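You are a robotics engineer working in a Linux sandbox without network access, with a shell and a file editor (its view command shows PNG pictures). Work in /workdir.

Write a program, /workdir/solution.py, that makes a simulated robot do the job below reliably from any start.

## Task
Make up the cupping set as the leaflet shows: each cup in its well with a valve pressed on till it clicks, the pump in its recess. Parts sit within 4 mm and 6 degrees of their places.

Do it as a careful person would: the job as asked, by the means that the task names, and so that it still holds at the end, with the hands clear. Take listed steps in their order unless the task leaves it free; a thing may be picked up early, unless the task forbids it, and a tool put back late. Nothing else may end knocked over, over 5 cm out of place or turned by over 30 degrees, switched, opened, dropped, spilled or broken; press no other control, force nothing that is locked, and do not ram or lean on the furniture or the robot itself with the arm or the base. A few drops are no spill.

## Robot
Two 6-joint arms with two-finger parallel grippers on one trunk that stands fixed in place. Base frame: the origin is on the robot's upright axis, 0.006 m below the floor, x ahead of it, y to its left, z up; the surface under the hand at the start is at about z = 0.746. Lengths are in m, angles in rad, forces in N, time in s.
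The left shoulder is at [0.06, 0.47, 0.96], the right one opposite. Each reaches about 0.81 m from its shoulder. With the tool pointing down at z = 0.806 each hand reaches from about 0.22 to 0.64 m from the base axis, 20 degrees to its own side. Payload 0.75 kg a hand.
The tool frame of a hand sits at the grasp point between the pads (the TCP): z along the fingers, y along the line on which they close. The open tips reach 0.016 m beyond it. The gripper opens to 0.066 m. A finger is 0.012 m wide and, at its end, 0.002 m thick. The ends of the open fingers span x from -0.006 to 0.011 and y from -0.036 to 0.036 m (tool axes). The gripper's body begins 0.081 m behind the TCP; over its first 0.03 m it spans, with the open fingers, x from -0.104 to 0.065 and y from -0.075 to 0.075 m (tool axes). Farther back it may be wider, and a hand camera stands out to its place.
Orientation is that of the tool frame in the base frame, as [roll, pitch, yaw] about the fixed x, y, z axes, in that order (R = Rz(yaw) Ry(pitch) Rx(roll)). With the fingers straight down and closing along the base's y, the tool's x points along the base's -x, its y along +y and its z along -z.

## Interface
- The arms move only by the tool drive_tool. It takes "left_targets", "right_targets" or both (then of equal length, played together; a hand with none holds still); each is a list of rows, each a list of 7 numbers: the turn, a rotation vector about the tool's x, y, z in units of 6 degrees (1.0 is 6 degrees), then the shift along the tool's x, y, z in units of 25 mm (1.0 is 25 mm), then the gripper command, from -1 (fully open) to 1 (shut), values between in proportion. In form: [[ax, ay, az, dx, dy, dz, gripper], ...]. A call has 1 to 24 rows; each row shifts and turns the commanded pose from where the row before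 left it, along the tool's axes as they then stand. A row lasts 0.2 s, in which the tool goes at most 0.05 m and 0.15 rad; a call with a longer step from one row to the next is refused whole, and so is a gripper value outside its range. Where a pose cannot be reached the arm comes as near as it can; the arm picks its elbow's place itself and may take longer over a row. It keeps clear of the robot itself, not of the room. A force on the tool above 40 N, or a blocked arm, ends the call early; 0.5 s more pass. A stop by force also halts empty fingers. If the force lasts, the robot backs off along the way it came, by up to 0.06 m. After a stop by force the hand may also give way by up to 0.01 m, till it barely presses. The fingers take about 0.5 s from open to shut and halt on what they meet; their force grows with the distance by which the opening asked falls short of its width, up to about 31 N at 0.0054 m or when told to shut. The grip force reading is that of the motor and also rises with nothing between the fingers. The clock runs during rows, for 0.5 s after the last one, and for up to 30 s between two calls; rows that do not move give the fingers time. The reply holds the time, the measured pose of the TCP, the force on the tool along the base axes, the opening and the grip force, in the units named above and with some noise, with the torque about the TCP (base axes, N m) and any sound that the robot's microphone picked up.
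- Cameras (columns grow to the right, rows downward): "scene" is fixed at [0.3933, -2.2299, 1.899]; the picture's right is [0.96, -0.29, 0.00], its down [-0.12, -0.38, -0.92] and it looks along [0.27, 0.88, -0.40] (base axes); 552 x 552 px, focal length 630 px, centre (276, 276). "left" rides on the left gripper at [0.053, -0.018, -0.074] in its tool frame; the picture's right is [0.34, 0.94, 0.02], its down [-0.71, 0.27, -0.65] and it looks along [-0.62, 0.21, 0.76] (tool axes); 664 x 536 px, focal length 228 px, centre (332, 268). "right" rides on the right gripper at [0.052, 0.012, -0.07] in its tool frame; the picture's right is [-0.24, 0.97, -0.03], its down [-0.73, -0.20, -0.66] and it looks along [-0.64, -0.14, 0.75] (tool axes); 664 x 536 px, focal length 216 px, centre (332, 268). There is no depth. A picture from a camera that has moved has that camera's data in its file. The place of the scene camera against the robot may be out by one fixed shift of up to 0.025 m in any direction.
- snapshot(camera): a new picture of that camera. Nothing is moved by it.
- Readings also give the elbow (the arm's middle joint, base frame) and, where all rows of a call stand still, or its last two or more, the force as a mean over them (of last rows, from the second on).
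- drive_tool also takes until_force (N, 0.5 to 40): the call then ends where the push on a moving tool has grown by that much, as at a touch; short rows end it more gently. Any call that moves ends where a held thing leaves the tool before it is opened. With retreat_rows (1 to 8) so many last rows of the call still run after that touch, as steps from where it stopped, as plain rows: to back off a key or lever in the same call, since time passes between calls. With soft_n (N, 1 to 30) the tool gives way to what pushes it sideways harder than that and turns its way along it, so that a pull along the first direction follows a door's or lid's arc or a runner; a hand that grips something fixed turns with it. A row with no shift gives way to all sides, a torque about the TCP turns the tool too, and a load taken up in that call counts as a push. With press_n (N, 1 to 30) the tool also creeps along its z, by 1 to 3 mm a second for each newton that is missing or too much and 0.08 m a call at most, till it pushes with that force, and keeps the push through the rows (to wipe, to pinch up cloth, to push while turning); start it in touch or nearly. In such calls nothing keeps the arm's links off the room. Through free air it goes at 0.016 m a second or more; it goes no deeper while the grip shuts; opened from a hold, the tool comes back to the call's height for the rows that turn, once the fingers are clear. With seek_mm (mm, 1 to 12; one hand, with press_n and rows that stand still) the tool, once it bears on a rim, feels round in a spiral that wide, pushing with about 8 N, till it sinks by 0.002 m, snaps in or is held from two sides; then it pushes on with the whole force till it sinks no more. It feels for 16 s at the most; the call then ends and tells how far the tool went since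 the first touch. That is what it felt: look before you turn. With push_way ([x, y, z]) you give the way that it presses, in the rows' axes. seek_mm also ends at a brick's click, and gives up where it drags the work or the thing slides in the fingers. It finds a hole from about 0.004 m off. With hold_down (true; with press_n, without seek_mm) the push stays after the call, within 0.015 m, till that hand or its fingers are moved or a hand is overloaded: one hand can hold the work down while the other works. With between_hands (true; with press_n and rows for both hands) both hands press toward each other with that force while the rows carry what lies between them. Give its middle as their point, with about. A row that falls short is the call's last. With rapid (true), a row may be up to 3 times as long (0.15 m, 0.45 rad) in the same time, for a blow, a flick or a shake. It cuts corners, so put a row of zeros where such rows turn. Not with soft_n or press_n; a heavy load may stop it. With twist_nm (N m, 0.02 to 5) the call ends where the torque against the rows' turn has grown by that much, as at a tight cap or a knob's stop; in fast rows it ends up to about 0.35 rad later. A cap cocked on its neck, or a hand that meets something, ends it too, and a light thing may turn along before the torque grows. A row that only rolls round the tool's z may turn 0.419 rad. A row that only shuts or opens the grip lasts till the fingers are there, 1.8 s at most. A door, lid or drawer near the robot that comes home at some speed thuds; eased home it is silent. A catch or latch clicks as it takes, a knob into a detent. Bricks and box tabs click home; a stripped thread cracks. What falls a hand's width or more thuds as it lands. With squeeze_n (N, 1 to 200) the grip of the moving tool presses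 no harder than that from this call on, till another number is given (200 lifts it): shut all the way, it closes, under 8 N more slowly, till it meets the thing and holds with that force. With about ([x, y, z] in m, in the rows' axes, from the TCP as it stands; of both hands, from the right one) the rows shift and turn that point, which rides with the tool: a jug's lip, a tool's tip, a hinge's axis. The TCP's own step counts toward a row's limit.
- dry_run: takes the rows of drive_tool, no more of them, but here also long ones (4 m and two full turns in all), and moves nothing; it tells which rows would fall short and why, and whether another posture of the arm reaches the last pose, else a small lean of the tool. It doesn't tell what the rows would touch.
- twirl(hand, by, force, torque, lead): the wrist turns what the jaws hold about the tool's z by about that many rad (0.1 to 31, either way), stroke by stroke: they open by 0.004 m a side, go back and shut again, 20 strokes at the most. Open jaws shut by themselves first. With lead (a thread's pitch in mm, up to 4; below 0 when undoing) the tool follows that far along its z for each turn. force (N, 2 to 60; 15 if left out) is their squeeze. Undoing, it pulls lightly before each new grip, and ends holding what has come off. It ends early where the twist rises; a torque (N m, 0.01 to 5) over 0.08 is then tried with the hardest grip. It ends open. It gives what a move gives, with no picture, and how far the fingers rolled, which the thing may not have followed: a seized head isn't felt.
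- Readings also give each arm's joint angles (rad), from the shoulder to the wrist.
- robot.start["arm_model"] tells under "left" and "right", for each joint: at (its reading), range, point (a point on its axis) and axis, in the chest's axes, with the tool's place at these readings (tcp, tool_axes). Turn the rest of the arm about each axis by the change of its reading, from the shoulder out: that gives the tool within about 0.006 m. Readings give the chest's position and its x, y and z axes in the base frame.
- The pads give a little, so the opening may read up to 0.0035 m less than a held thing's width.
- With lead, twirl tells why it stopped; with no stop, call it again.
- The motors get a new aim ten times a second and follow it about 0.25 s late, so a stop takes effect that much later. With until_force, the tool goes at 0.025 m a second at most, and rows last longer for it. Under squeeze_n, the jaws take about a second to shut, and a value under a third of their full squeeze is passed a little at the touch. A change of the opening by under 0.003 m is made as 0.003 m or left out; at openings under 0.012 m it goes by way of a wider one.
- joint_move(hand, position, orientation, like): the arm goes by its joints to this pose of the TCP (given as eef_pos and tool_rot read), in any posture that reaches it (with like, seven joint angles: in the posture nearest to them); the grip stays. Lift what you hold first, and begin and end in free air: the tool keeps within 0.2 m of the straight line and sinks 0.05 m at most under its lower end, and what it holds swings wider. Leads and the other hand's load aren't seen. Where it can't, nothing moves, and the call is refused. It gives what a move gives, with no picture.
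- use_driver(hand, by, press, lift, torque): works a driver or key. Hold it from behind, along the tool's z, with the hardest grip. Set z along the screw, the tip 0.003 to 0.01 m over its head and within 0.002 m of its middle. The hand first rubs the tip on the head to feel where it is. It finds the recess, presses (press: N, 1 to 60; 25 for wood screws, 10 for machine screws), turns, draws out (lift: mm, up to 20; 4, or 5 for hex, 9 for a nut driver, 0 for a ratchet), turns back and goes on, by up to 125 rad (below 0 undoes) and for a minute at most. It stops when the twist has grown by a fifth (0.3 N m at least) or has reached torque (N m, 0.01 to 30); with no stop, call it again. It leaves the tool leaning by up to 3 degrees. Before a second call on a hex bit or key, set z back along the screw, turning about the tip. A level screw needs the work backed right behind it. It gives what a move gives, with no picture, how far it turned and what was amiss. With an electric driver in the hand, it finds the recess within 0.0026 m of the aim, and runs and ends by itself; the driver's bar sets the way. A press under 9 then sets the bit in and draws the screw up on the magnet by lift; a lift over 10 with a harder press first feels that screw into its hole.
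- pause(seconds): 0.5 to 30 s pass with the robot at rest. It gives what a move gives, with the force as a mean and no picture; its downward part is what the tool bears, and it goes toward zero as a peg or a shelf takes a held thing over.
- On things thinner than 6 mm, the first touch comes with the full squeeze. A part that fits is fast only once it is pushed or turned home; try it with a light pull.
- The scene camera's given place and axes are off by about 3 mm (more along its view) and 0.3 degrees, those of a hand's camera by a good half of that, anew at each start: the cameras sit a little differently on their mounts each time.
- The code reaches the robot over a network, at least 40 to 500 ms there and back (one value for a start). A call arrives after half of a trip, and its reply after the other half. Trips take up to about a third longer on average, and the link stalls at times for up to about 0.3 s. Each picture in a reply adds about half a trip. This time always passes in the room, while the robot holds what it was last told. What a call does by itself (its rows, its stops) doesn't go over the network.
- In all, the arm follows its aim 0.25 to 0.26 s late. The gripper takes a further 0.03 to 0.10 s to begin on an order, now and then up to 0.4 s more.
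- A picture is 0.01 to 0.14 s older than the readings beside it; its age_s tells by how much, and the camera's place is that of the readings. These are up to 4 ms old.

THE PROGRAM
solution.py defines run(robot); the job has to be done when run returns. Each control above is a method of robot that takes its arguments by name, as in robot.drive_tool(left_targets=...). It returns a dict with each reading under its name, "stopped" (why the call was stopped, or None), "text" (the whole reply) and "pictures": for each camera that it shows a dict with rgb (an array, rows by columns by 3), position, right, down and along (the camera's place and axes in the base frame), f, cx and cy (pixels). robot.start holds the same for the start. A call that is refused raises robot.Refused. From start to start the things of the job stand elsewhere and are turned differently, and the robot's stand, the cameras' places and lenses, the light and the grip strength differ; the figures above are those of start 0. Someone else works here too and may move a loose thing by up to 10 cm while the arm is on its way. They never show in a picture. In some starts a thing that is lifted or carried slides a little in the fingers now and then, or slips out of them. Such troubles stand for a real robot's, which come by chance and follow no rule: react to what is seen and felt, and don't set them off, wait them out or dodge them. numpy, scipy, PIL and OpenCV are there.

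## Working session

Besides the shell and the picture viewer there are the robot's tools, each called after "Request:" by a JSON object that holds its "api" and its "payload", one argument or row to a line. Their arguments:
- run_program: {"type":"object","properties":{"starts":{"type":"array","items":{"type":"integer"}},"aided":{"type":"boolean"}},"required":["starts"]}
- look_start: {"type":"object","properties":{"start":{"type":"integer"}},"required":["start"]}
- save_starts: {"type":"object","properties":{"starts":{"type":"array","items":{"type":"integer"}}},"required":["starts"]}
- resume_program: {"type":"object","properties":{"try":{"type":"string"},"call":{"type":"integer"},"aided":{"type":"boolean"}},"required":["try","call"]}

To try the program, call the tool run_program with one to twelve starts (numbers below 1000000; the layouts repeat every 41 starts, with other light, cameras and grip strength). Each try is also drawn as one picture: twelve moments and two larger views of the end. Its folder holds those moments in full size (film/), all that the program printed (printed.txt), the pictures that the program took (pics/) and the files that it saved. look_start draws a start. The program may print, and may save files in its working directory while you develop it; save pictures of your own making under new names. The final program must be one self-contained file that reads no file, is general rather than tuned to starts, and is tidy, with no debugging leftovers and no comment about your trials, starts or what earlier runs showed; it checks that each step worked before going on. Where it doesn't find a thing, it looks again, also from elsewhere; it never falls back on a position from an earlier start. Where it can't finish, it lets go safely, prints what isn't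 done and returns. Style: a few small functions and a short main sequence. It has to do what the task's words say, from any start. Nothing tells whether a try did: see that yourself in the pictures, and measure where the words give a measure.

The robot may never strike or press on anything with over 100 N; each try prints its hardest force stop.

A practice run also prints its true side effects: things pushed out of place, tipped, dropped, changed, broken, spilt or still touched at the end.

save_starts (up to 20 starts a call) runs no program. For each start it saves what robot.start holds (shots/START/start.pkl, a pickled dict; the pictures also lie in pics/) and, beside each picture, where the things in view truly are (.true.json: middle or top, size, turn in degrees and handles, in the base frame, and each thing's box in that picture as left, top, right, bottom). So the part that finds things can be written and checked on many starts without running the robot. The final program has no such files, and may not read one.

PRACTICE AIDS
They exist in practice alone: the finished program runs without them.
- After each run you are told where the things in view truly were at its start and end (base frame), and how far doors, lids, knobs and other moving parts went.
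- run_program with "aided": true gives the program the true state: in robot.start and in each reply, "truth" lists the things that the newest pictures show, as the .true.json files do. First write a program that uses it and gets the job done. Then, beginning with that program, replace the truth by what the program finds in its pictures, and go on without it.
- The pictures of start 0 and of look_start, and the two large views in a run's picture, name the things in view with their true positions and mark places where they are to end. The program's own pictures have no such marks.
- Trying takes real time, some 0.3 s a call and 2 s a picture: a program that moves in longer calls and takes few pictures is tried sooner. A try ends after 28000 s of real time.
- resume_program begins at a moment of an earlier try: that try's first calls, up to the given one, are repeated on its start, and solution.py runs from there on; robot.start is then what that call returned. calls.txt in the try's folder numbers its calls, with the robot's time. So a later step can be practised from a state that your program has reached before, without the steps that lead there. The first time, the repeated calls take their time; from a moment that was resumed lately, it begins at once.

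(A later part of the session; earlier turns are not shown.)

```bash
cd /workdir && ls && wc -l src/* && cat src/10_geometry.py src/20_arm.py
```

```text
a1.py
a10.py
a11.py
a2.py
a3.py
a4.py
a5.py
a6.py
a7.py
a8.py
a9.py
build.py
cal.pkl
close0.pkl
dev.py
ed.py
lay.py
mont.py
off.py
pics
rp.py
runs
shots
solution.py
src
start0
t1.py
t2.py
t3.py
t4.py
t5.py
t6.py
t7.py
t8.py
t9.py
x1.py
xlib.py
zoom.py
  100 src/10_geometry.py
  191 src/20_arm.py
  266 src/30_vision.py
  192 src/40_parts.py
  115 src/50_bench.py
   85 src/60_plan.py
  131 src/70_find.py
  227 src/80_job.py
 1307 total
"""Make up the cupping set: the cups into their wells, a valve pressed onto each, the pump into its recess.

Both hand cameras first look at the holder from several sides, which locates it and calibrates the arms' joints.
The parts are found by fitting their outlines to the pictures. Each is then carried to its place, by way of a
free spot where one grip cannot do it, and is measured again in the fingers and once it has been let go.
"""
import collections
import itertools
import operator

import cv2
import numpy as np
from scipy import ndimage
from scipy.spatial import ConvexHull, KDTree
from scipy.spatial.transform import Rotation

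UP = np.array([0., 0., 1.])
inverse = np.linalg.inv
first = operator.itemgetter(0)


class Setback(Exception):
    """A step did not work out; the part has to be looked for and tried again."""


# ---------------------------------------------------------------- geometry

def shift(x=0., y=0., z=0.):
    offset = np.stack(np.broadcast_arrays(x, y, z), -1)
    pose = np.tile(np.eye(4), offset.shape[:-1] + (1, 1))
    pose[..., :3, 3] = offset
    return pose


def turn(axis, angle):
    i, j = {'x': (1, 2), 'y': (2, 0), 'z': (0, 1)}[axis]
    pose = np.tile(np.eye(4), np.shape(angle) + (1, 1))
    pose[..., i, i] = pose[..., j, j] = np.cos(angle)
    pose[..., j, i], pose[..., i, j] = np.sin(angle), -np.sin(angle)
    return pose


def frame(position, rotation):
    pose = shift(*position)
    pose[:3, :3] = rotation
    return pose


def nudge(six):
    """The pose for a shift and a rotation vector."""
    return frame(six[:3], cv2.Rodrigues(np.array(six[3:], float))[0])


def difference(start, end):
    """The shift and rotation vector that lead from one pose to another, in the first one's axes."""
    step = inverse(start) @ end
    return np.r_[step[:3, 3], Rotation.from_matrix(step[:3, :3]).as_rotvec()]


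def carry(pose, points):
    """Points moved by a pose, or by each of a stack of poses."""
    offset = pose[:3, 3] if pose.ndim == 2 else pose[..., None, :3, 3]
    return np.asarray(points) @ np.swapaxes(pose[..., :3, :3], -1, -2) + offset


def length(vectors):
    return np.sqrt(np.square(vectors).sum(-1))


def unit(vectors):
    return vectors / np.maximum(length(vectors), 1e-12)[..., None]


def angle_between(a, b):
    return np.arccos(np.clip((unit(a) * unit(b)).sum(-1), -1, 1))


def grid(*axes):
    return np.stack(np.meshgrid(*axes, indexing='ij'), -1).reshape(-1, len(axes))


def slope(function, at):
    """A function's value and its Jacobian."""
    value = function(at)
    return value, np.array([function(at + step) - value for step in np.eye(len(at)) * 1e-6]).T / 1e-6


def robust_fit(misfit, guess, spread, noise, rounds=3):
    """Least squares that discounts outliers; each unknown is expected within its spread of zero."""
    for _ in range(rounds):
        errors, jacobian = slope(misfit, guess)
        step = np.zeros(len(guess))
        for _ in range(4):
            weighted = jacobian.T / (noise ** 2 + (errors + jacobian @ step) ** 2)
            step = -np.linalg.solve(weighted @ jacobian + np.diag(spread ** -2.),
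                                    weighted @ errors + guess / spread ** 2)
        guess = guess + step
    return guess


# ---------------------------------------------------------------- the arms

ELBOW_SET, UPPER_ARM, FOREARM, HAND = 0.0596, 0.3, 0.3, 0.1998
FULL_OPENING = 0.066
JOINTS = [0, 1, 3, 4, 5, 6]
PARKED = np.array([0, -0.3, 1.9, 0, 1.45, 0])
JITTER = np.array([1.3, 1.5, 2.2, 6, 4, 6]) / 1000      # how far each joint scatters about its aim
STIFFNESS = np.array([400, 420, 420, 100, 135, 50.])    # N m per rad


class Arm:
    """One arm, steered by its true joint angles: the readings plus the calibrated error."""

    def __init__(self, robot, side):
        model = robot.start['arm_model'][side]
        self.robot, self.side, self.reply = robot, side, robot.start
        self.base = shift(*np.round(np.add(robot.start['chest position'], model['point'][1]), 3))
        self.sign = np.array([-1, 1, 1, -1, 1, -1] if side == 'left' else [1] * 6)
        self.low, self.high = np.array(model['range'])[JOINTS].T
        self.given_mount = inverse(self.given_pose()) @ camera_pose(robot.start['pictures'][side])
        self.error, self.mount = np.zeros(6), self.given_mount
        self.command, self.opening = self.reading(), FULL_OPENING
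        # Friction leaves a joint this far from its command after it has turned down (first row) or up its range.
        self.lag = np.array([[3, 40, 13, 3, 5, 3], [-3, 5, -2, -3, -3, -3]]) / 1000
        self.part, self.hold, self.heard = None, None, ''

    def sensed(self, name):
        return np.array(self.reply[f'{self.side}_{name}'])

    def clicked(self):
        return 'snap' in self.heard or 'click' in self.heard

    def reading(self):
        return self.sign * self.sensed('joint angles')[JOINTS]

    def given_pose(self):
        return frame(self.sensed('eef_pos'), Rotation.from_euler('xyz', self.sensed('tool_rot')).as_matrix())

    def joints(self):
        """The true joint angles, sharpened by the tool's pose, which is read more finely."""
        rough = self.reading()
        return self.solve(self.given_pose(), rough, rounds=1) + self.error

    def pose(self):
        return self.forward(self.joints())

    def elbow(self, q):
        return self.base @ turn('z', q[..., 0]) @ turn('y', q[..., 1]) @ shift(ELBOW_SET, 0, UPPER_ARM)

    def forward(self, q):
        return (self.elbow(q) @ turn('y', q[..., 2]) @ shift(z=FOREARM) @ turn('z', q[..., 3])
                @ turn('y', q[..., 4]) @ turn('z', q[..., 5]) @ shift(z=HAND))

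    def body(self, q):
        """Points all over the hand and the part in it."""
        load = [carry(self.hold, self.part.kind.skin)] if self.part else []
        return carry(self.forward(q), np.vstack([hand_points(max(self.opening, self.sensed('opening')))] + load))

    def postures(self, poses):
        """Joint angles for many tool poses, and how awkward each is (infinite if out of reach)."""
        wrist = (inverse(self.base) @ poses @ shift(z=-HAND))[..., :3, 3]
        reach, upper = length(wrist), np.hypot(ELBOW_SET, UPPER_ARM)
        bend = np.arccos(np.clip((reach ** 2 - upper ** 2 - FOREARM ** 2) / (2 * upper * FOREARM), -1, 1))
        crook = np.arctan2(ELBOW_SET, UPPER_ARM)
        swing = np.arctan2(wrist[..., 1], wrist[..., 0])
        lean = (np.arccos(wrist[..., 2] / reach) - crook
                - np.arctan2(FOREARM * np.sin(bend), upper + FOREARM * np.cos(bend)))
        rest = turn('y', -lean - bend - crook) @ turn('z', -swing) @ poses
        twist = np.arctan(rest[..., 1, 2] / (rest[..., 0, 2] + 1e-12))
        rest = turn('z', -twist) @ rest
        pitch, roll = np.arctan2(rest[..., 0, 2], rest[..., 2, 2]), np.arctan2(rest[..., 1, 0], rest[..., 1, 1])
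        q = np.stack([swing, lean, bend + crook, twist, pitch, roll], -1)
        spare = np.minimum(q - self.error - self.low, self.high - q + self.error).min(-1)
        cost = twist ** 2 + 0.04 * roll ** 2 + 3 * np.maximum(0, 0.6 - bend) + 3 * np.maximum(0, 0.15 - spare)
        return q, np.where((spare > 0.02) & (bend > 0.2), cost, np.inf)

    def posture(self, pose):
        return self.postures(pose)[0]

    def solve(self, goal, q=None, hold=np.eye(4), any_spin=False, rounds=12):
        """The nearest joint angles that bring a frame held in the tool to the goal."""
        q = self.joints() if q is None else q
        weights = np.array([1, 1, 1, 0.1, 0.1, 0 if any_spin else 0.1])
        damping = np.diag([1, 1, 1, 400 if any_spin else 10, 1, 1]) * 1e-5
        for _ in range(rounds):
            error, jacobian = slope(lambda at: weights * difference(goal, self.forward(at) @ hold), q)
            step = np.linalg.solve(jacobian.T @ jacobian + damping, jacobian.T @ error)
            q = q - step / max(1, abs(step).max() / 0.15)
        return q

    def rows(self, start, end, stride, ease=()):
        """Rows for drive_tool that lead from one joint command to another; ease splits the last of them."""
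        for count in itertools.count(1):
            shares = np.r_[np.arange(count), count - np.array(ease), count] / count
            poses = self.forward(start + shares[:, None] * (end - start))
            steps = np.array([difference(a, b) for a, b in zip(poses, poses[1:])])
            if length(steps[:, :3]).max() < stride and length(steps[:, 3:]).max() < 0.14:
                return np.c_[steps[:, 3:] / np.radians(6), steps[:, :3] / 0.025].tolist()

    def drive(self, rows, **options):
        grip = float(np.clip(1 - 2 * self.opening / FULL_OPENING, -1, 1))
        for at in range(0, len(rows), 24):
            targets = [row + [grip] for row in rows[at:at + 24]]
            self.reply = self.robot.drive_tool(**{f'{self.side}_targets': targets}, **options)
            self.heard += self.reply.get('heard') or ''
            if self.reply['stopped']:
                self.command = self.reading()
                raise Setback(self.reply['stopped'])

    def move(self, *waypoints, stride=0.035):
        """Go through joint angles, each joint commanded beyond its aim by what its friction holds it back."""
        rows, here = [], self.joints()
        for goal in waypoints:
            moving, rising = abs(goal - here) > 0.5 * JITTER, (goal > here).astype(int)
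            lead = -self.error - self.lag[rising, range(6)]
            taut, end = (np.clip(np.where(moving, q + lead, self.command), self.low + 0.003, self.high - 0.003)
                         for q in (here, goal))
            rows += self.rows(self.command, taut, 0.045) + self.rows(taut, end, stride, (0.45, 0.15))
            self.command, here = end, goal
        self.drive(rows + [[0] * 6])
        surprise = moving * (self.joints() - here)
        if abs(here[4]) < 0.5:
            surprise[[3, 5]] = (surprise[3] + surprise[5]) / 2
        if abs(surprise).max() > 0.08:
            raise Setback(f'the {self.side} arm fell short of its aim')
        self.lag[rising, range(6)] += 0.9 * surprise - 0.65 * np.clip(surprise, -1.5 * JITTER, 1.5 * JITTER)

    def place(self, goal, hold=np.eye(4), any_spin=False, within=0.001, tries=1, stride=0.01):
        """Bring a frame held in the tool to the goal, correcting by the readings; gives what it is still off."""
        for _ in range(tries):
            self.move(self.solve(goal, hold=hold, any_spin=any_spin), stride=stride)
            off = (self.pose() @ hold - goal)[:3, 3]
            if length(off * [1, 1, 0.5]) < within:
                break
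        return off

    def lift(self, height):
        self.move(self.solve(shift(z=height) @ self.pose()), stride=0.015)

    def push(self, force):
        """Add to the push of the tool (N, base axes) by loading each joint with its share."""
        _, jacobian = slope(lambda q: carry(self.forward(q), FINGERTIP - 0.005 * UP), self.joints())
        start, self.command = self.command, self.command + jacobian.T @ force / STIFFNESS
        self.drive(self.rows(start, self.command, 0.01))

    def open_to(self, opening, **options):
        self.opening = opening
        self.drive([[0] * 6] * 3, **options)

    def reset(self, q):
        """Go to joint readings by an absolute move, after which the commanded pose is known."""
        pose = self.forward(q)
        self.reply = self.robot.joint_move(
            hand=self.side, position=pose[:3, 3].tolist(), like=np.insert(self.sign * q, 2, 0).tolist(),
            orientation=Rotation.from_matrix(pose[:3, :3]).as_euler('xyz').tolist())
        self.command = self.reading() if self.reply['stopped'] else q

    def look(self):
        return View(self, self.robot.snapshot(camera=self.side)['pictures'][self.side])


# A finger's cross-sections in the tool frame: z, least and greatest x, inner and outer y beyond half the opening.
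FINGER = np.array([[15.5, -1, 8.5, 0, 2], [7, -4, 11, 0.5, 4], [-40, -21, 25, 4, 16], [-52, -26, 32, 5, 21],
                   [-66, -26, 32, 5, 25]]) / 1000
FINGERTIP = np.array([0.0037, 0, 0.0155])


def finger_points(opening, heights):
    """The corners of both fingers at these heights, as [finger, height, corner]."""
    least, most, inner, outer = (np.interp(heights, FINGER[::-1, 0], column) for column in FINGER[::-1, 1:].T)
    return np.array([[[x, side * (opening / 2 + y), heights] for x in (least, most) for y in (inner, outer)]
                     for side in (-1, 1)]).transpose(0, 3, 1, 2)


def box_points(low, high, step=0.018):
    points = grid(*(np.linspace(a, b, int((b - a) / step) + 2) for a, b in zip(low, high)))
    return points[((points == low) | (points == high)).any(1)]


HAND_BODY = np.vstack([box_points((-0.033, -0.075, -0.11), (0.033, 0.075, -0.075)),       # rail
                       box_points((-0.045, -0.04, -0.2), (0.045, 0.04, -0.12), 0.04),     # motor
                       box_points((-0.105, -0.026, -0.13), (-0.045, 0.026, -0.081)),      # bracket
                       box_points((0.04, -0.033, -0.11), (0.068, 0.033, -0.068))])        # camera


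def hand_points(opening):
    heights = np.array([15.5, 10, 4, -4, -14, -26, -40, -52, -66]) / 1000
    corners = finger_points(opening, heights)
    return np.vstack([corners.reshape(-1, 3), corners[:, :, 1::2].mean(2).reshape(-1, 3), HAND_BODY])
```

```bash
cd /workdir && cat src/30_vision.py src/40_parts.py
```

```text
# ---------------------------------------------------------------- pictures

# What each kind of surface is richer in than the things around it.
TINTS = {
    'light': lambda r, g, b: g,
    'dark': lambda r, g, b: -g,
    'wood': lambda r, g, b: 2 * r - 3 * g,
    'clear': lambda r, g, b: 400 * (b + 10) / (np.maximum(r, g) + 10),
    'green': lambda r, g, b: np.log((g + 5) / (r + 5)),
    'red': lambda r, g, b: r - g,
    'yellow': lambda r, g, b: g - b,
    'teal': lambda r, g, b: b - r,
}


def camera_pose(picture):
    axes = Rotation.from_matrix(np.c_[picture['right'], picture['down'], picture['along']])
    return frame(picture['position'], axes.as_matrix())


class View:
    """A hand camera's picture with the camera's pose."""

    def __init__(self, arm, picture):
        self.arm, self.reading, self.given = arm, arm.reading(), camera_pose(picture)
        self.focal, self.centre = picture['f'], np.array([picture['cx'], picture['cy']]) - 0.5
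        self.image = cv2.GaussianBlur(np.asarray(picture['rgb'], np.float32), (0, 0), 0.7)
        self.pose = self.calibrated(arm.error, arm.mount)
        self.open, self.lowest = np.zeros(self.image.shape[:2], np.float32), 0
        self.open[3:-len(self.open) // 6, 3:-3] = 1
        self.hide_fingers(arm, arm.mount)

    def calibrated(self, error, mount):
        true, read = self.arm.forward(np.array([self.reading + error, self.reading]))
        return true @ inverse(read) @ self.given @ inverse(self.arm.given_mount) @ mount

    def hide_fingers(self, arm, seen_from):
        """Take an arm's fingers out of the open part of the picture, given the camera's pose in that tool's frame."""
        hand = np.zeros(self.open.shape, np.uint8)
        for finger in finger_points(float(arm.sensed('opening')), FINGER[:, 0]):
            for ends in zip(finger, finger[1:]):
                cv2.fillConvexPoly(hand, cv2.convexHull(self.project(np.vstack(ends), seen_from).astype(np.int32)), 1)
        black = cv2.dilate(hand, np.ones((25, 25))) & (self.image.max(2) < 55) & (np.ptp(self.image, axis=2) < 25)
        self.open[cv2.dilate(black, np.ones((5, 5))) | cv2.erode(hand, np.ones((15, 15))) > 0] = 0

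    def project(self, points, pose=None):
        pose = self.pose if pose is None else pose
        seen = (points - pose[:3, 3]) @ pose[:3, :3]
        return seen[..., :2] / np.maximum(seen[..., 2:], 0.003) * self.focal + self.centre

    def scale(self, point):
        """Pixels per metre at a point."""
        return self.focal / length(point - self.pose[:3, 3])

    def sample(self, pixels, layer=None):
        layer = self.image if layer is None else layer
        places = pixels.astype(np.float32).reshape(len(pixels), -1, 2)
        return cv2.remap(layer, places, None, cv2.INTER_LINEAR).reshape(pixels.shape[:-1] + layer.shape[2:])

    def shows(self, pixels):
        return self.sample(pixels, self.open) > 0.99

    def tint(self, pixels, name):
        return TINTS[name](*np.moveaxis(self.sample(pixels), -1, 0))

    def falls(self, pixels, name):
        """How much a tint falls over two steps along rows of pixels. White may be lighter or darker than its setting."""
        if name == 'white':
            colours = self.sample(pixels)
            return length(colours[:, :-2] - colours[:, 2:])
        tints = self.tint(pixels, name)
        return tints[:, :-2] - tints[:, 2:]

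    def edges(self, outline, reach):
        """Look across each point of an outline for the place where its tint falls away.

        Gives the points whose edge was found, its pixels, their outward normals, and how many were in sight.
        """
        found, in_sight = [np.zeros((0, 7))], 0
        steps = np.arange(-reach - 1, reach + 1.01, 0.5)
        for points, normals, name in outline:
            if not len(points):
                continue
            pixels = self.project(points)
            fall = self.falls(pixels[:, None] + steps[:, None] * normals[:, None], name)
            peaks = fall[:, 1:-1] * (fall[:, 1:-1] >= fall[:, 2:]) * (fall[:, 1:-1] > fall[:, :-2])
            best, each = (peaks * np.exp(-0.5 * (steps[2:-2] / reach) ** 2)).argmax(1), range(len(points))
            before, peak, after = (fall[each, best + k] for k in range(3))
            across = steps[best + 2] + np.clip((before - after) / np.minimum(before - 2 * peak + after, -1e-6), -1, 1) / 4
            edge = pixels + across[:, None] * normals
            visible = self.shows(pixels) & self.shows(edge)
            found.append(np.c_[points, edge, normals][visible & (peaks[each, best] > 4)])
            in_sight += visible.sum()
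        return *np.split(np.vstack(found), [3, 5], axis=1), in_sight

    def misfit(self, edges, moved=np.eye(4), pose=None):
        points, pixels, normals, _ = edges
        return ((self.project(carry(moved, points), pose) - pixels) * normals).sum(1)

    def contrasts(self, outline):
        """For each point of an outline in sight, from -1 to 1, how plainly its tint falls away just there."""
        edges, values = self.edges(outline, 3), [np.zeros(0)]
        offset = np.linalg.solve(edges[2].T @ edges[2] + 8 * np.eye(2), -edges[2].T @ self.misfit(edges))
        for points, normals, name in outline:
            if len(points):
                steps = np.arange(-4, 5)[:, None] * max(1, 0.0008 * self.scale(points[0]))
                pixels = (self.project(points) + offset)[:, None] + steps * normals[:, None]
                falls = self.falls(pixels, name)
                plain = np.tanh(falls[:, 3] / 10) * np.minimum(1, 1.2 * abs(falls[:, 3]) / (abs(falls).max(1) + 1e-6))
                values.append(plain[self.shows(pixels[:, 3:6]).all(1)])
        return np.concatenate(values)

    def agreement(self, outline, within=1.0):
        """How many points of an outline lie on an edge, and how many are in sight."""
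        edges = self.edges(outline, 3)
        return np.array([(abs(self.misfit(edges)) < within).sum(), edges[3]])


# ---------------------------------------------------------------- the holder

# The holder's frame lies in the middle of its top, x along the wells from the broadest, y away from the recess.
HOLDER = np.array([0.158, 0.085, 0.022])
WELLS = np.array([[-115, 40, 29], [-45.5, 40, 26], [18, 40, 23], [75.5, 40, 20], [127, 40, 17]]) / 1000
RECESS = np.array([[-94, -60], [72, -60], [72, -74], [96, -74], [96, -14], [72, -14], [72, -28], [-94, -28]]) / 1000
DEPTH = 0.013


def along_polygon(corners, step=0.005):
    """Points along a counter-clockwise polygon in the plane z = 0, and their outward normals."""
    points, normals = [], []
    for a, b in zip(corners, np.roll(corners, -1, 0)):
        count = max(1, int(length(b - a) / step))
        points += [[*(a + (b - a) * (k + 0.5) / count), 0] for k in range(count)]
        normals += [np.cross([*unit(b - a), 0], UP)] * count
    return np.array(points), np.array(normals)


def circle(count):
    angles = np.arange(count) * 2 * np.pi / count
    return np.c_[np.cos(angles), np.sin(angles)]


BORDER = along_polygon(HOLDER[:2] * [[-1, -1], [1, -1], [1, 1], [-1, 1]])
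RIMS = [np.vstack(both) for both in zip(along_polygon(RECESS),
                                        *(along_polygon(well[:2] + 1.009 * well[2] * circle(32)) for well in WELLS))]


def inside_hollows(points):
    """How far points of the holder's frame lie inside a well or the recess, seen from above."""
    flat = points[..., None, :2]
    slots = np.minimum(flat - RECESS[[0, 2]], [[RECESS[4, 0], RECESS[6, 1]], RECESS[4]] - flat).min(-1)
    return np.maximum((WELLS[:, 2] - length(flat - WELLS[:, :2])).max(-1), slots.max(-1))


def holder_outline(view, holder):
    """The holder's edges that show from a view, as (points, outward normals in the picture, tint)."""
    eye = carry(inverse(holder), view.pose[:3, 3])
    (border, outward), (rim, wall) = BORDER, RIMS
    facing = ((eye - border) * outward).sum(1) > 0
    floor = rim - DEPTH * UP
    behind_rim = inside_hollows(rim + (rim - eye) * DEPTH / eye[2])
    floor_shows = (inside_hollows(floor + (eye - floor) * DEPTH / (eye[2] + DEPTH)) > 0.002) & (behind_rim < -0.002)
    outline = []
    for points, normals, chosen, name in ((border, outward, ~facing, 'wood'), (border, outward, facing, 'light'),
                                          (rim, wall, behind_rim > 0.002, 'light'),
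                                          (rim, wall, behind_rim < -0.002, 'dark'),
                                          (floor, wall, floor_shows, 'light')):
        points, normals = carry(holder, points[chosen]), normals[chosen] @ holder[:3, :3].T
        along = unit(view.project(points + 1e-4 * np.cross(UP, normals)) - view.project(points))
        outline.append((points, along[:, ::-1] * [-1, 1], name))
    return outline


def align(view, holder, reaches, spread):
    """Correct a view's pose by the holder's edges; gives the share of them that then fit."""
    start, change = view.pose, np.zeros(6)
    for reach in reaches:
        edges = view.edges(holder_outline(view, holder), reach)
        change = robust_fit(lambda six: view.misfit(edges, pose=start @ nudge(six)), change,
                            np.repeat(spread, 3), reach / 5, rounds=2)
        view.pose = start @ nudge(change)
    fitting, in_sight = view.agreement(holder_outline(view, holder))
    return (length(change[:3]) < 0.12 and length(change[3:]) < 0.25) * fitting / max(in_sight, 150)


def shows_hollows(view, holder):
    """Whether the floors of the wells and the recess are plainly lighter than the top around them."""
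    eye = carry(inverse(holder), view.pose[:3, 3])
    top = grid(np.arange(-0.15, 0.15, 0.004), np.arange(-0.08, 0.08, 0.004), [0])
    pixels = view.project(carry(holder, top))
    light, shown = view.tint(pixels, 'light'), view.shows(pixels)
    floors = light[shown & (np.minimum(inside_hollows(top), inside_hollows(top + (top - eye) * DEPTH / eye[2])) > 0.002)]
    wood = light[shown & (inside_hollows(top) < -0.003)]
    return min(len(floors), len(wood)) > 150 and np.percentile(floors, 50) > 1.15 * np.percentile(wood, 80)


def holder_guesses(view, height):
    """Likely (camera pose, holder pose) pairs for a view whose camera may lean some degrees from its given pose."""
    cell, start, guesses = 0.005, view.pose, []
    xs, ys, local = np.arange(0.05, 0.95, cell), np.arange(-0.75, 0.75, cell), np.arange(-38, 39) * cell
    stencils = {}
    for yaw in np.radians(np.arange(-180, 180, 6)):
        points = carry(turn('z', -yaw), grid(local, local, [0])).reshape(len(local), len(local), 3)
        beyond = (abs(points[..., :2]) - HOLDER[:2]).max(-1)
        hollow, rim = inside_hollows(points) > 0, (beyond > 0) & (beyond < 0.02)
        top = (beyond <= 0) & ~hollow
        stencils[yaw] = (1.3 * hollow / hollow.sum() + 0.7 * rim / rim.sum() - 2 * top / top.sum()).astype(np.float32)
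    for lean in grid([-0.09, 0, 0.09], [-0.09, 0, 0.09], [0]):
        pose = frame(start[:3, 3], nudge([0, 0, 0, *lean])[:3, :3] @ start[:3, :3])
        pixels = view.project(grid(xs, ys, [height]).reshape(len(xs), len(ys), 3), pose)
        light, shown = np.log(view.tint(pixels, 'light') + 30), view.shows(pixels)
        light = np.tanh(4 * (light - np.median(light[shown]) + 0.15)) * shown
        for yaw, stencil in stencils.items():
            _, score, _, (j, i) = cv2.minMaxLoc(cv2.matchTemplate(light, stencil, cv2.TM_CCORR))
            guesses.append((score, pose, shift(xs[i + 38], ys[j + 38], height) @ turn('z', yaw)))
    return [guess[1:] for guess in sorted(guesses, key=lambda guess: -guess[0])[:6]]


def sight_holder(view, expected=None):
    """The camera's pose in the holder's frame, or None if the picture does not show the holder."""
    start, best, result = view.pose, 0.55, None
    for search in (False, True):
        if search:
            guesses = holder_guesses(view, 0.765 if expected is None else expected[2, 3])
        else:
            guesses = [] if expected is None else [(start, expected)]
        for view.pose, holder in guesses:
            share = align(view, holder, (14, 10, 7, 5, 3, 2, 2), (0.05, 0.2)) * shows_hollows(view, holder)
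            if share > best:
                best, result = share, inverse(holder) @ view.pose
            if share > 0.8:
                break
        view.pose = start
        if best > 0.7:
            break
    return result


def calibrate(arms, sightings):
    """Fit the joints' errors, the cameras' mounts and the holder's pose to (view, camera in holder) pairs.

    Gives the holder's pose and which of the sightings agree with it.
    """
    view, seen_from = sightings[0]
    rough = view.pose @ inverse(seen_from)
    rough = shift(*rough[:3, 3]) @ turn('z', np.arctan2(rough[1, 0], rough[0, 0]))

    def unpack(values):
        fixes = {arm: (row[:6], nudge(row[6:]) @ arm.given_mount) for arm, row in zip(arms, values[4:].reshape(2, 12))}
        return rough @ shift(*values[:3]) @ turn('z', values[3]), fixes

    def misfit(values):
        holder, fixes = unpack(values)
        return np.concatenate([difference(holder, view.calibrated(*fixes[view.arm]) @ inverse(seen_from))
                               / np.repeat([0.0015, 0.006], 3) / length(seen_from[:3, 3])
                               for view, seen_from in sightings])

    spread = np.r_[0.2, 0.2, 0.2, 0.5, np.tile([0.03, 0.005, 0.006, 0.08, 0.02, 0.06] + [0.0015] * 3 + [0.003] * 3, 2)]
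    values = robust_fit(lambda at: misfit(at) / 30, np.zeros(28), spread * 30, 1)
    values = robust_fit(lambda at: misfit(at) / 3, values, spread * 3, 1, rounds=2)
    holder, fixes = unpack(values)
    for arm in arms:
        arm.error, arm.mount = fixes[arm]
    return holder, abs(misfit(values)).reshape(-1, 6).max(1) < 8


# ---------------------------------------------------------------- the parts

CELL = 0.002
MAP = grid(np.arange(400) * CELL + 0.1, np.arange(900) * CELL - 0.9, [0]).reshape(400, 900, 3)


class Piece:
    """A convex piece of a part: a profile of (radius, height) in mm, swept around the part's z axis."""

    def __init__(self, tint, profile, samples, section=circle(32)):
        profile = np.array(profile) / 1000
        self.tint, self.samples, self.ends = tint, samples, profile[[0, -1], 1]
        self.points = np.vstack([np.c_[radius * section, np.full(len(section), z)] for radius, z in profile])
        self.faces = ConvexHull(np.vstack([profile, profile * [-1, 1]])).equations

    def gaps(self, points):
        radial = np.stack([length(points[..., :2]), points[..., 2]], -1)
        return (radial @ self.faces[:, :2].T + self.faces[:, 2]).max(-1)

    def silhouette(self, view, pose):
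        """Points spread along its outline, their outward normals in the picture, and the outline's corners."""
        points = carry(pose, self.points)
        pixels = view.project(points).astype(np.float32)
        hull = cv2.convexHull(pixels, returnPoints=False)[:, 0]
        hull = np.r_[hull, hull[0]]
        sides = np.diff(pixels[hull], axis=0)
        run_up = np.r_[0, np.cumsum(length(sides))]
        at = (np.arange(self.samples) + 0.5) / self.samples * run_up[-1]
        spread = np.array([np.interp(at, run_up, column) for column in points[hull].T]).T
        return spread, unit(sides[np.searchsorted(run_up, at) - 1, ::-1]) * [1, -1], pixels[hull]


class Kind:
    """A kind of part: its pieces, the tool poses that grip it, and the turns about its axis that leave it alike."""

    def __init__(self, name, pieces, radius, heights, bite, squeeze, rolls=(0,), symmetry=36):
        self.name, self.pieces, self.squeeze = name, pieces, squeeze
        self.skin = np.vstack([piece.points[::4] for piece in pieces])
        self.radius, self.middle, self.height = radius / 1000, pieces[0].ends.mean(), self.skin[:, 2].max()
        self.pinch = FINGERTIP - bite / 1000 * UP
        self.spins = turn('z', np.arange(symmetry) * 2 * np.pi / symmetry)
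        lean, roll, height = grid(np.radians(np.arange(-161, 162, 7)), np.radians(rolls), heights).T
        self.grips = turn('z', roll) @ shift(z=height / 1000) @ turn('y', np.pi - lean) @ shift(*-self.pinch)
        self.widths = np.full(len(lean), 2 * self.radius)
        in_the_way = self.gaps(carry(self.grips, HAND_BODY)).min(1) < 0.004
        self.drawbacks = np.where(in_the_way, np.inf, abs(height - np.mean(heights)) / 60)
        self.seating_drawbacks = np.cos(lean) ** 2 if symmetry == 2 else 0.5 * (lean - 0.4) ** 2

    def add_endwise_grip(self):
        """A grip on both ends, for moving a part that lies across the arm's reach."""
        self.grips = np.r_[self.grips, [shift(z=self.height / 2) @ turn('x', side * np.pi / 2) @ shift(*-self.pinch)
                                        for side in (-1, 1)]]
        self.widths, self.drawbacks = np.r_[self.widths, [self.height] * 2], np.r_[self.drawbacks, [1.5] * 2]
        self.seating_drawbacks = np.r_[self.seating_drawbacks, [np.inf] * 2]

    def gaps(self, points):
        return np.min([piece.gaps(points) for piece in self.pieces], 0)

    def outline(self, view, pose):
        """The pieces' outlines, without the stretches that other pieces hide."""
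        eye = carry(inverse(pose), view.pose[:3, 3])[2]
        shapes = [(piece, abs(np.clip(eye, *piece.ends) - eye), *piece.silhouette(view, pose)) for piece in self.pieces]
        outline = []
        for piece, behind, points, normals, _ in shapes:
            pixels, shown = view.project(points).tolist(), points[:, 2] > view.lowest
            for other, other_behind, _, _, corners in shapes:
                if other is not piece and (other_behind < behind or other.tint == piece.tint):
                    shown &= [cv2.pointPolygonTest(corners, pixel, True) < -0.5 for pixel in pixels]
            outline.append((points[shown], normals[shown], piece.tint))
        return outline


def cup_kind(name, rim):
    wall, arc = rim - 2, np.linspace(0, np.pi / 2, 6)
    dome = np.c_[8 + (wall - 8) * np.cos(arc), 37 + 16 * np.sin(arc)]
    pieces = [Piece('clear', [(wall, 0), *dome], 60), Piece('clear', [(rim, 0.3), (rim, 3)], 40),
              Piece('white', [(8, 51.5), (8, 54.6)], 16), Piece('white', [(4.5, 54.6), (4.5, 63), (3.9, 63.8)], 24)]
    return Kind(f'{name} cup', pieces, rim, heights=[30], bite=10, squeeze=14)


CUPS = [cup_kind(*sized) for sized in (('broad', 28), ('large', 25), ('medium', 22), ('small', 19), ('slim', 16))]
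VALVE = Kind('valve', [Piece('red', [(8.4, 0.3), (8.4, 14.5), (6.8, 16.7)], 40),
                       Piece('yellow', [(3.6, 20), (3.6, 22), (2.5, 22.7)], 24)], 8.5, heights=[9], bite=5, squeeze=31)
VALVE.add_endwise_grip()
BAR = np.sign(circle(32)) * abs(circle(32)) ** 0.2 * [0.49, 1]
PUMP = Kind('pump', [Piece('teal', [(14.8, z) for z in range(30, 151, 20)], 70), Piece('dark', [(11, 1), (11, 30)], 24),
                     Piece('white', [(27.8, 169.3), (27.8, 186.8)], 40, BAR)],
            15, heights=[80, 100, 120], bite=5, squeeze=25, rolls=(-20, -10, 0, 10, 20), symmetry=2)


def fit(kind, pose, views, slack=0.005, spread=(0.03, 0.01, 0.3)):
    """Refine a part's pose by the edges within some slack of its outlines.

    The spread tells how far the pose may be off sideways, in height and in tilt.
    """
    pivot, change = shift(*carry(pose, kind.middle * UP)), np.zeros(6)
    scales = np.array([view.scale(pivot[:3, 3]) for view in views])

    def moved(six):
        return pivot @ nudge(six) @ inverse(pivot)

    for share in (1, 0.6, 0.3, 0.1, 0):
        reaches = np.round(1.5 + (0.0006 + share * slack) * scales)
        found = [(view, view.edges(kind.outline(view, moved(change) @ pose), reach))
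                 for view, reach in zip(views, reaches)]
        back = inverse(moved(change))

        def misfit(six):
            step = moved(six) @ back
            return np.concatenate([view.misfit(edges, step) for view, edges in found])

        change = robust_fit(misfit, change, np.repeat(spread, [2, 1, 3]) / 3, reaches.mean() / 3, 1)
    return moved(change) @ pose


def match(kind, pose, views):
    """How well the views show a part at a pose: about 0 for not at all, up to 1."""
    contrasts = np.concatenate([view.contrasts(kind.outline(view, pose)) for view in views])
    return contrasts.sum() / max(len(contrasts), 25 * len(views))


def likely_spots(kind, views, level):
    """The places where two or more views agree on a kind's tint, the plainest first."""
    points = MAP + (level + (0.032 if kind in CUPS else kind.radius - 0.003)) * UP
    size, total, count = np.sqrt(kind.radius * kind.middle) / CELL, 0, 0
    for view in views:
        pixels = view.project(points)
        shown = view.shows(pixels) & (unit(view.pose[:3, 3] - points)[..., 2] > 0.4)
        tint = view.tint(pixels, kind.pieces[0].tint)
        rich = shown * np.tanh(np.maximum(tint - np.percentile(tint[shown], 70), 0) / (40 if kind in CUPS else 150))
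        total += shown * (cv2.GaussianBlur(rich, (0, 0), 0.5 * size) - cv2.GaussianBlur(rich, (0, 0), 2 * size))
        count += shown
    strength = cv2.GaussianBlur(total / (count + 1) * (count > 1), (0, 0), 0.3 * size)
    peaks = (strength == ndimage.maximum_filter(strength, int(1.5 * size))) & (strength > 0.04)
    return points[peaks][np.argsort(-strength[peaks])]


def resting_poses(kind, spot, count):
    """Ways for a part to rest on a spot: standing, if it can, and lying in so many directions."""
    lying = (shift(*spot + kind.radius * UP) @ turn('z', np.linspace(0, 2 * np.pi, count, endpoint=False))
             @ turn('y', np.pi / 2) @ shift(z=-kind.middle))
    return list(lying) if kind is PUMP else [shift(*spot), *lying]


def identify(kinds, spot, views):
    """For each of some kinds, the (match, kind, pose) that best explains what rests on a spot."""
    def trial(kind, pose, slack):
        pose = fit(kind, pose, views, slack)
        return match(kind, pose, views), kind, pose

    views = [view for view in views if view.shows(view.project(spot[None] + 0.01 * UP))]
    views = sorted(views, key=lambda view: length(view.pose[:3, 3] - spot))[:3]
    if len(views) < 2:
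        return []
    found = [trial(kind, shift(*spot), 0.01) for kind in kinds if kind in CUPS]
    if found and max(found, key=first)[0] > 0.65:
        return found
    found += [trial(kind, pose, 0.003 + 0.12 * kind.height) for kind in kinds[::2]
              for pose in resting_poses(kind, spot, 24 if kind is PUMP else 10)]
    return [trial(kind, max(found, key=first)[2], 0.005) for kind in kinds]


class Seat:
    """Where a part belongs, in the holder's frame, and how deep it slides in to get there."""

    def __init__(self, kind, pose, depth, under=None):
        self.kind, self.pose, self.depth, self.under = kind, pose, depth, under
        self.name = f'the valve on the {under.kind.name}' if under else f'the {kind.name}'


COLLAR = 0.0546
CUP_SEATS = [Seat(cup, shift(*well[:2], -DEPTH), DEPTH) for cup, well in zip(CUPS, WELLS)]
VALVE_SEATS = [Seat(VALVE, seat.pose @ shift(z=COLLAR), 0.0095, seat) for seat in CUP_SEATS]
PUMP_SEAT = Seat(PUMP, shift(-0.0925, -0.044, 0.002) @ turn('y', np.pi / 2), DEPTH)


class Part:
    """A part with its pose (None while it is in a hand or not found) and, once it is in place, its seat."""

    def __init__(self, kind):
        self.kind, self.pose, self.seat, self.last_seen, self.failures = kind, None, None, None, 0

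    def middle(self):
        return carry(self.pose, self.kind.middle * UP)

    def gaps(self, points):
        gaps = length(points - self.middle()) - 0.7 * self.kind.height
        near = gaps < 0.03
        gaps[near] = self.kind.gaps(carry(inverse(self.pose), points[near]))
        return gaps
```

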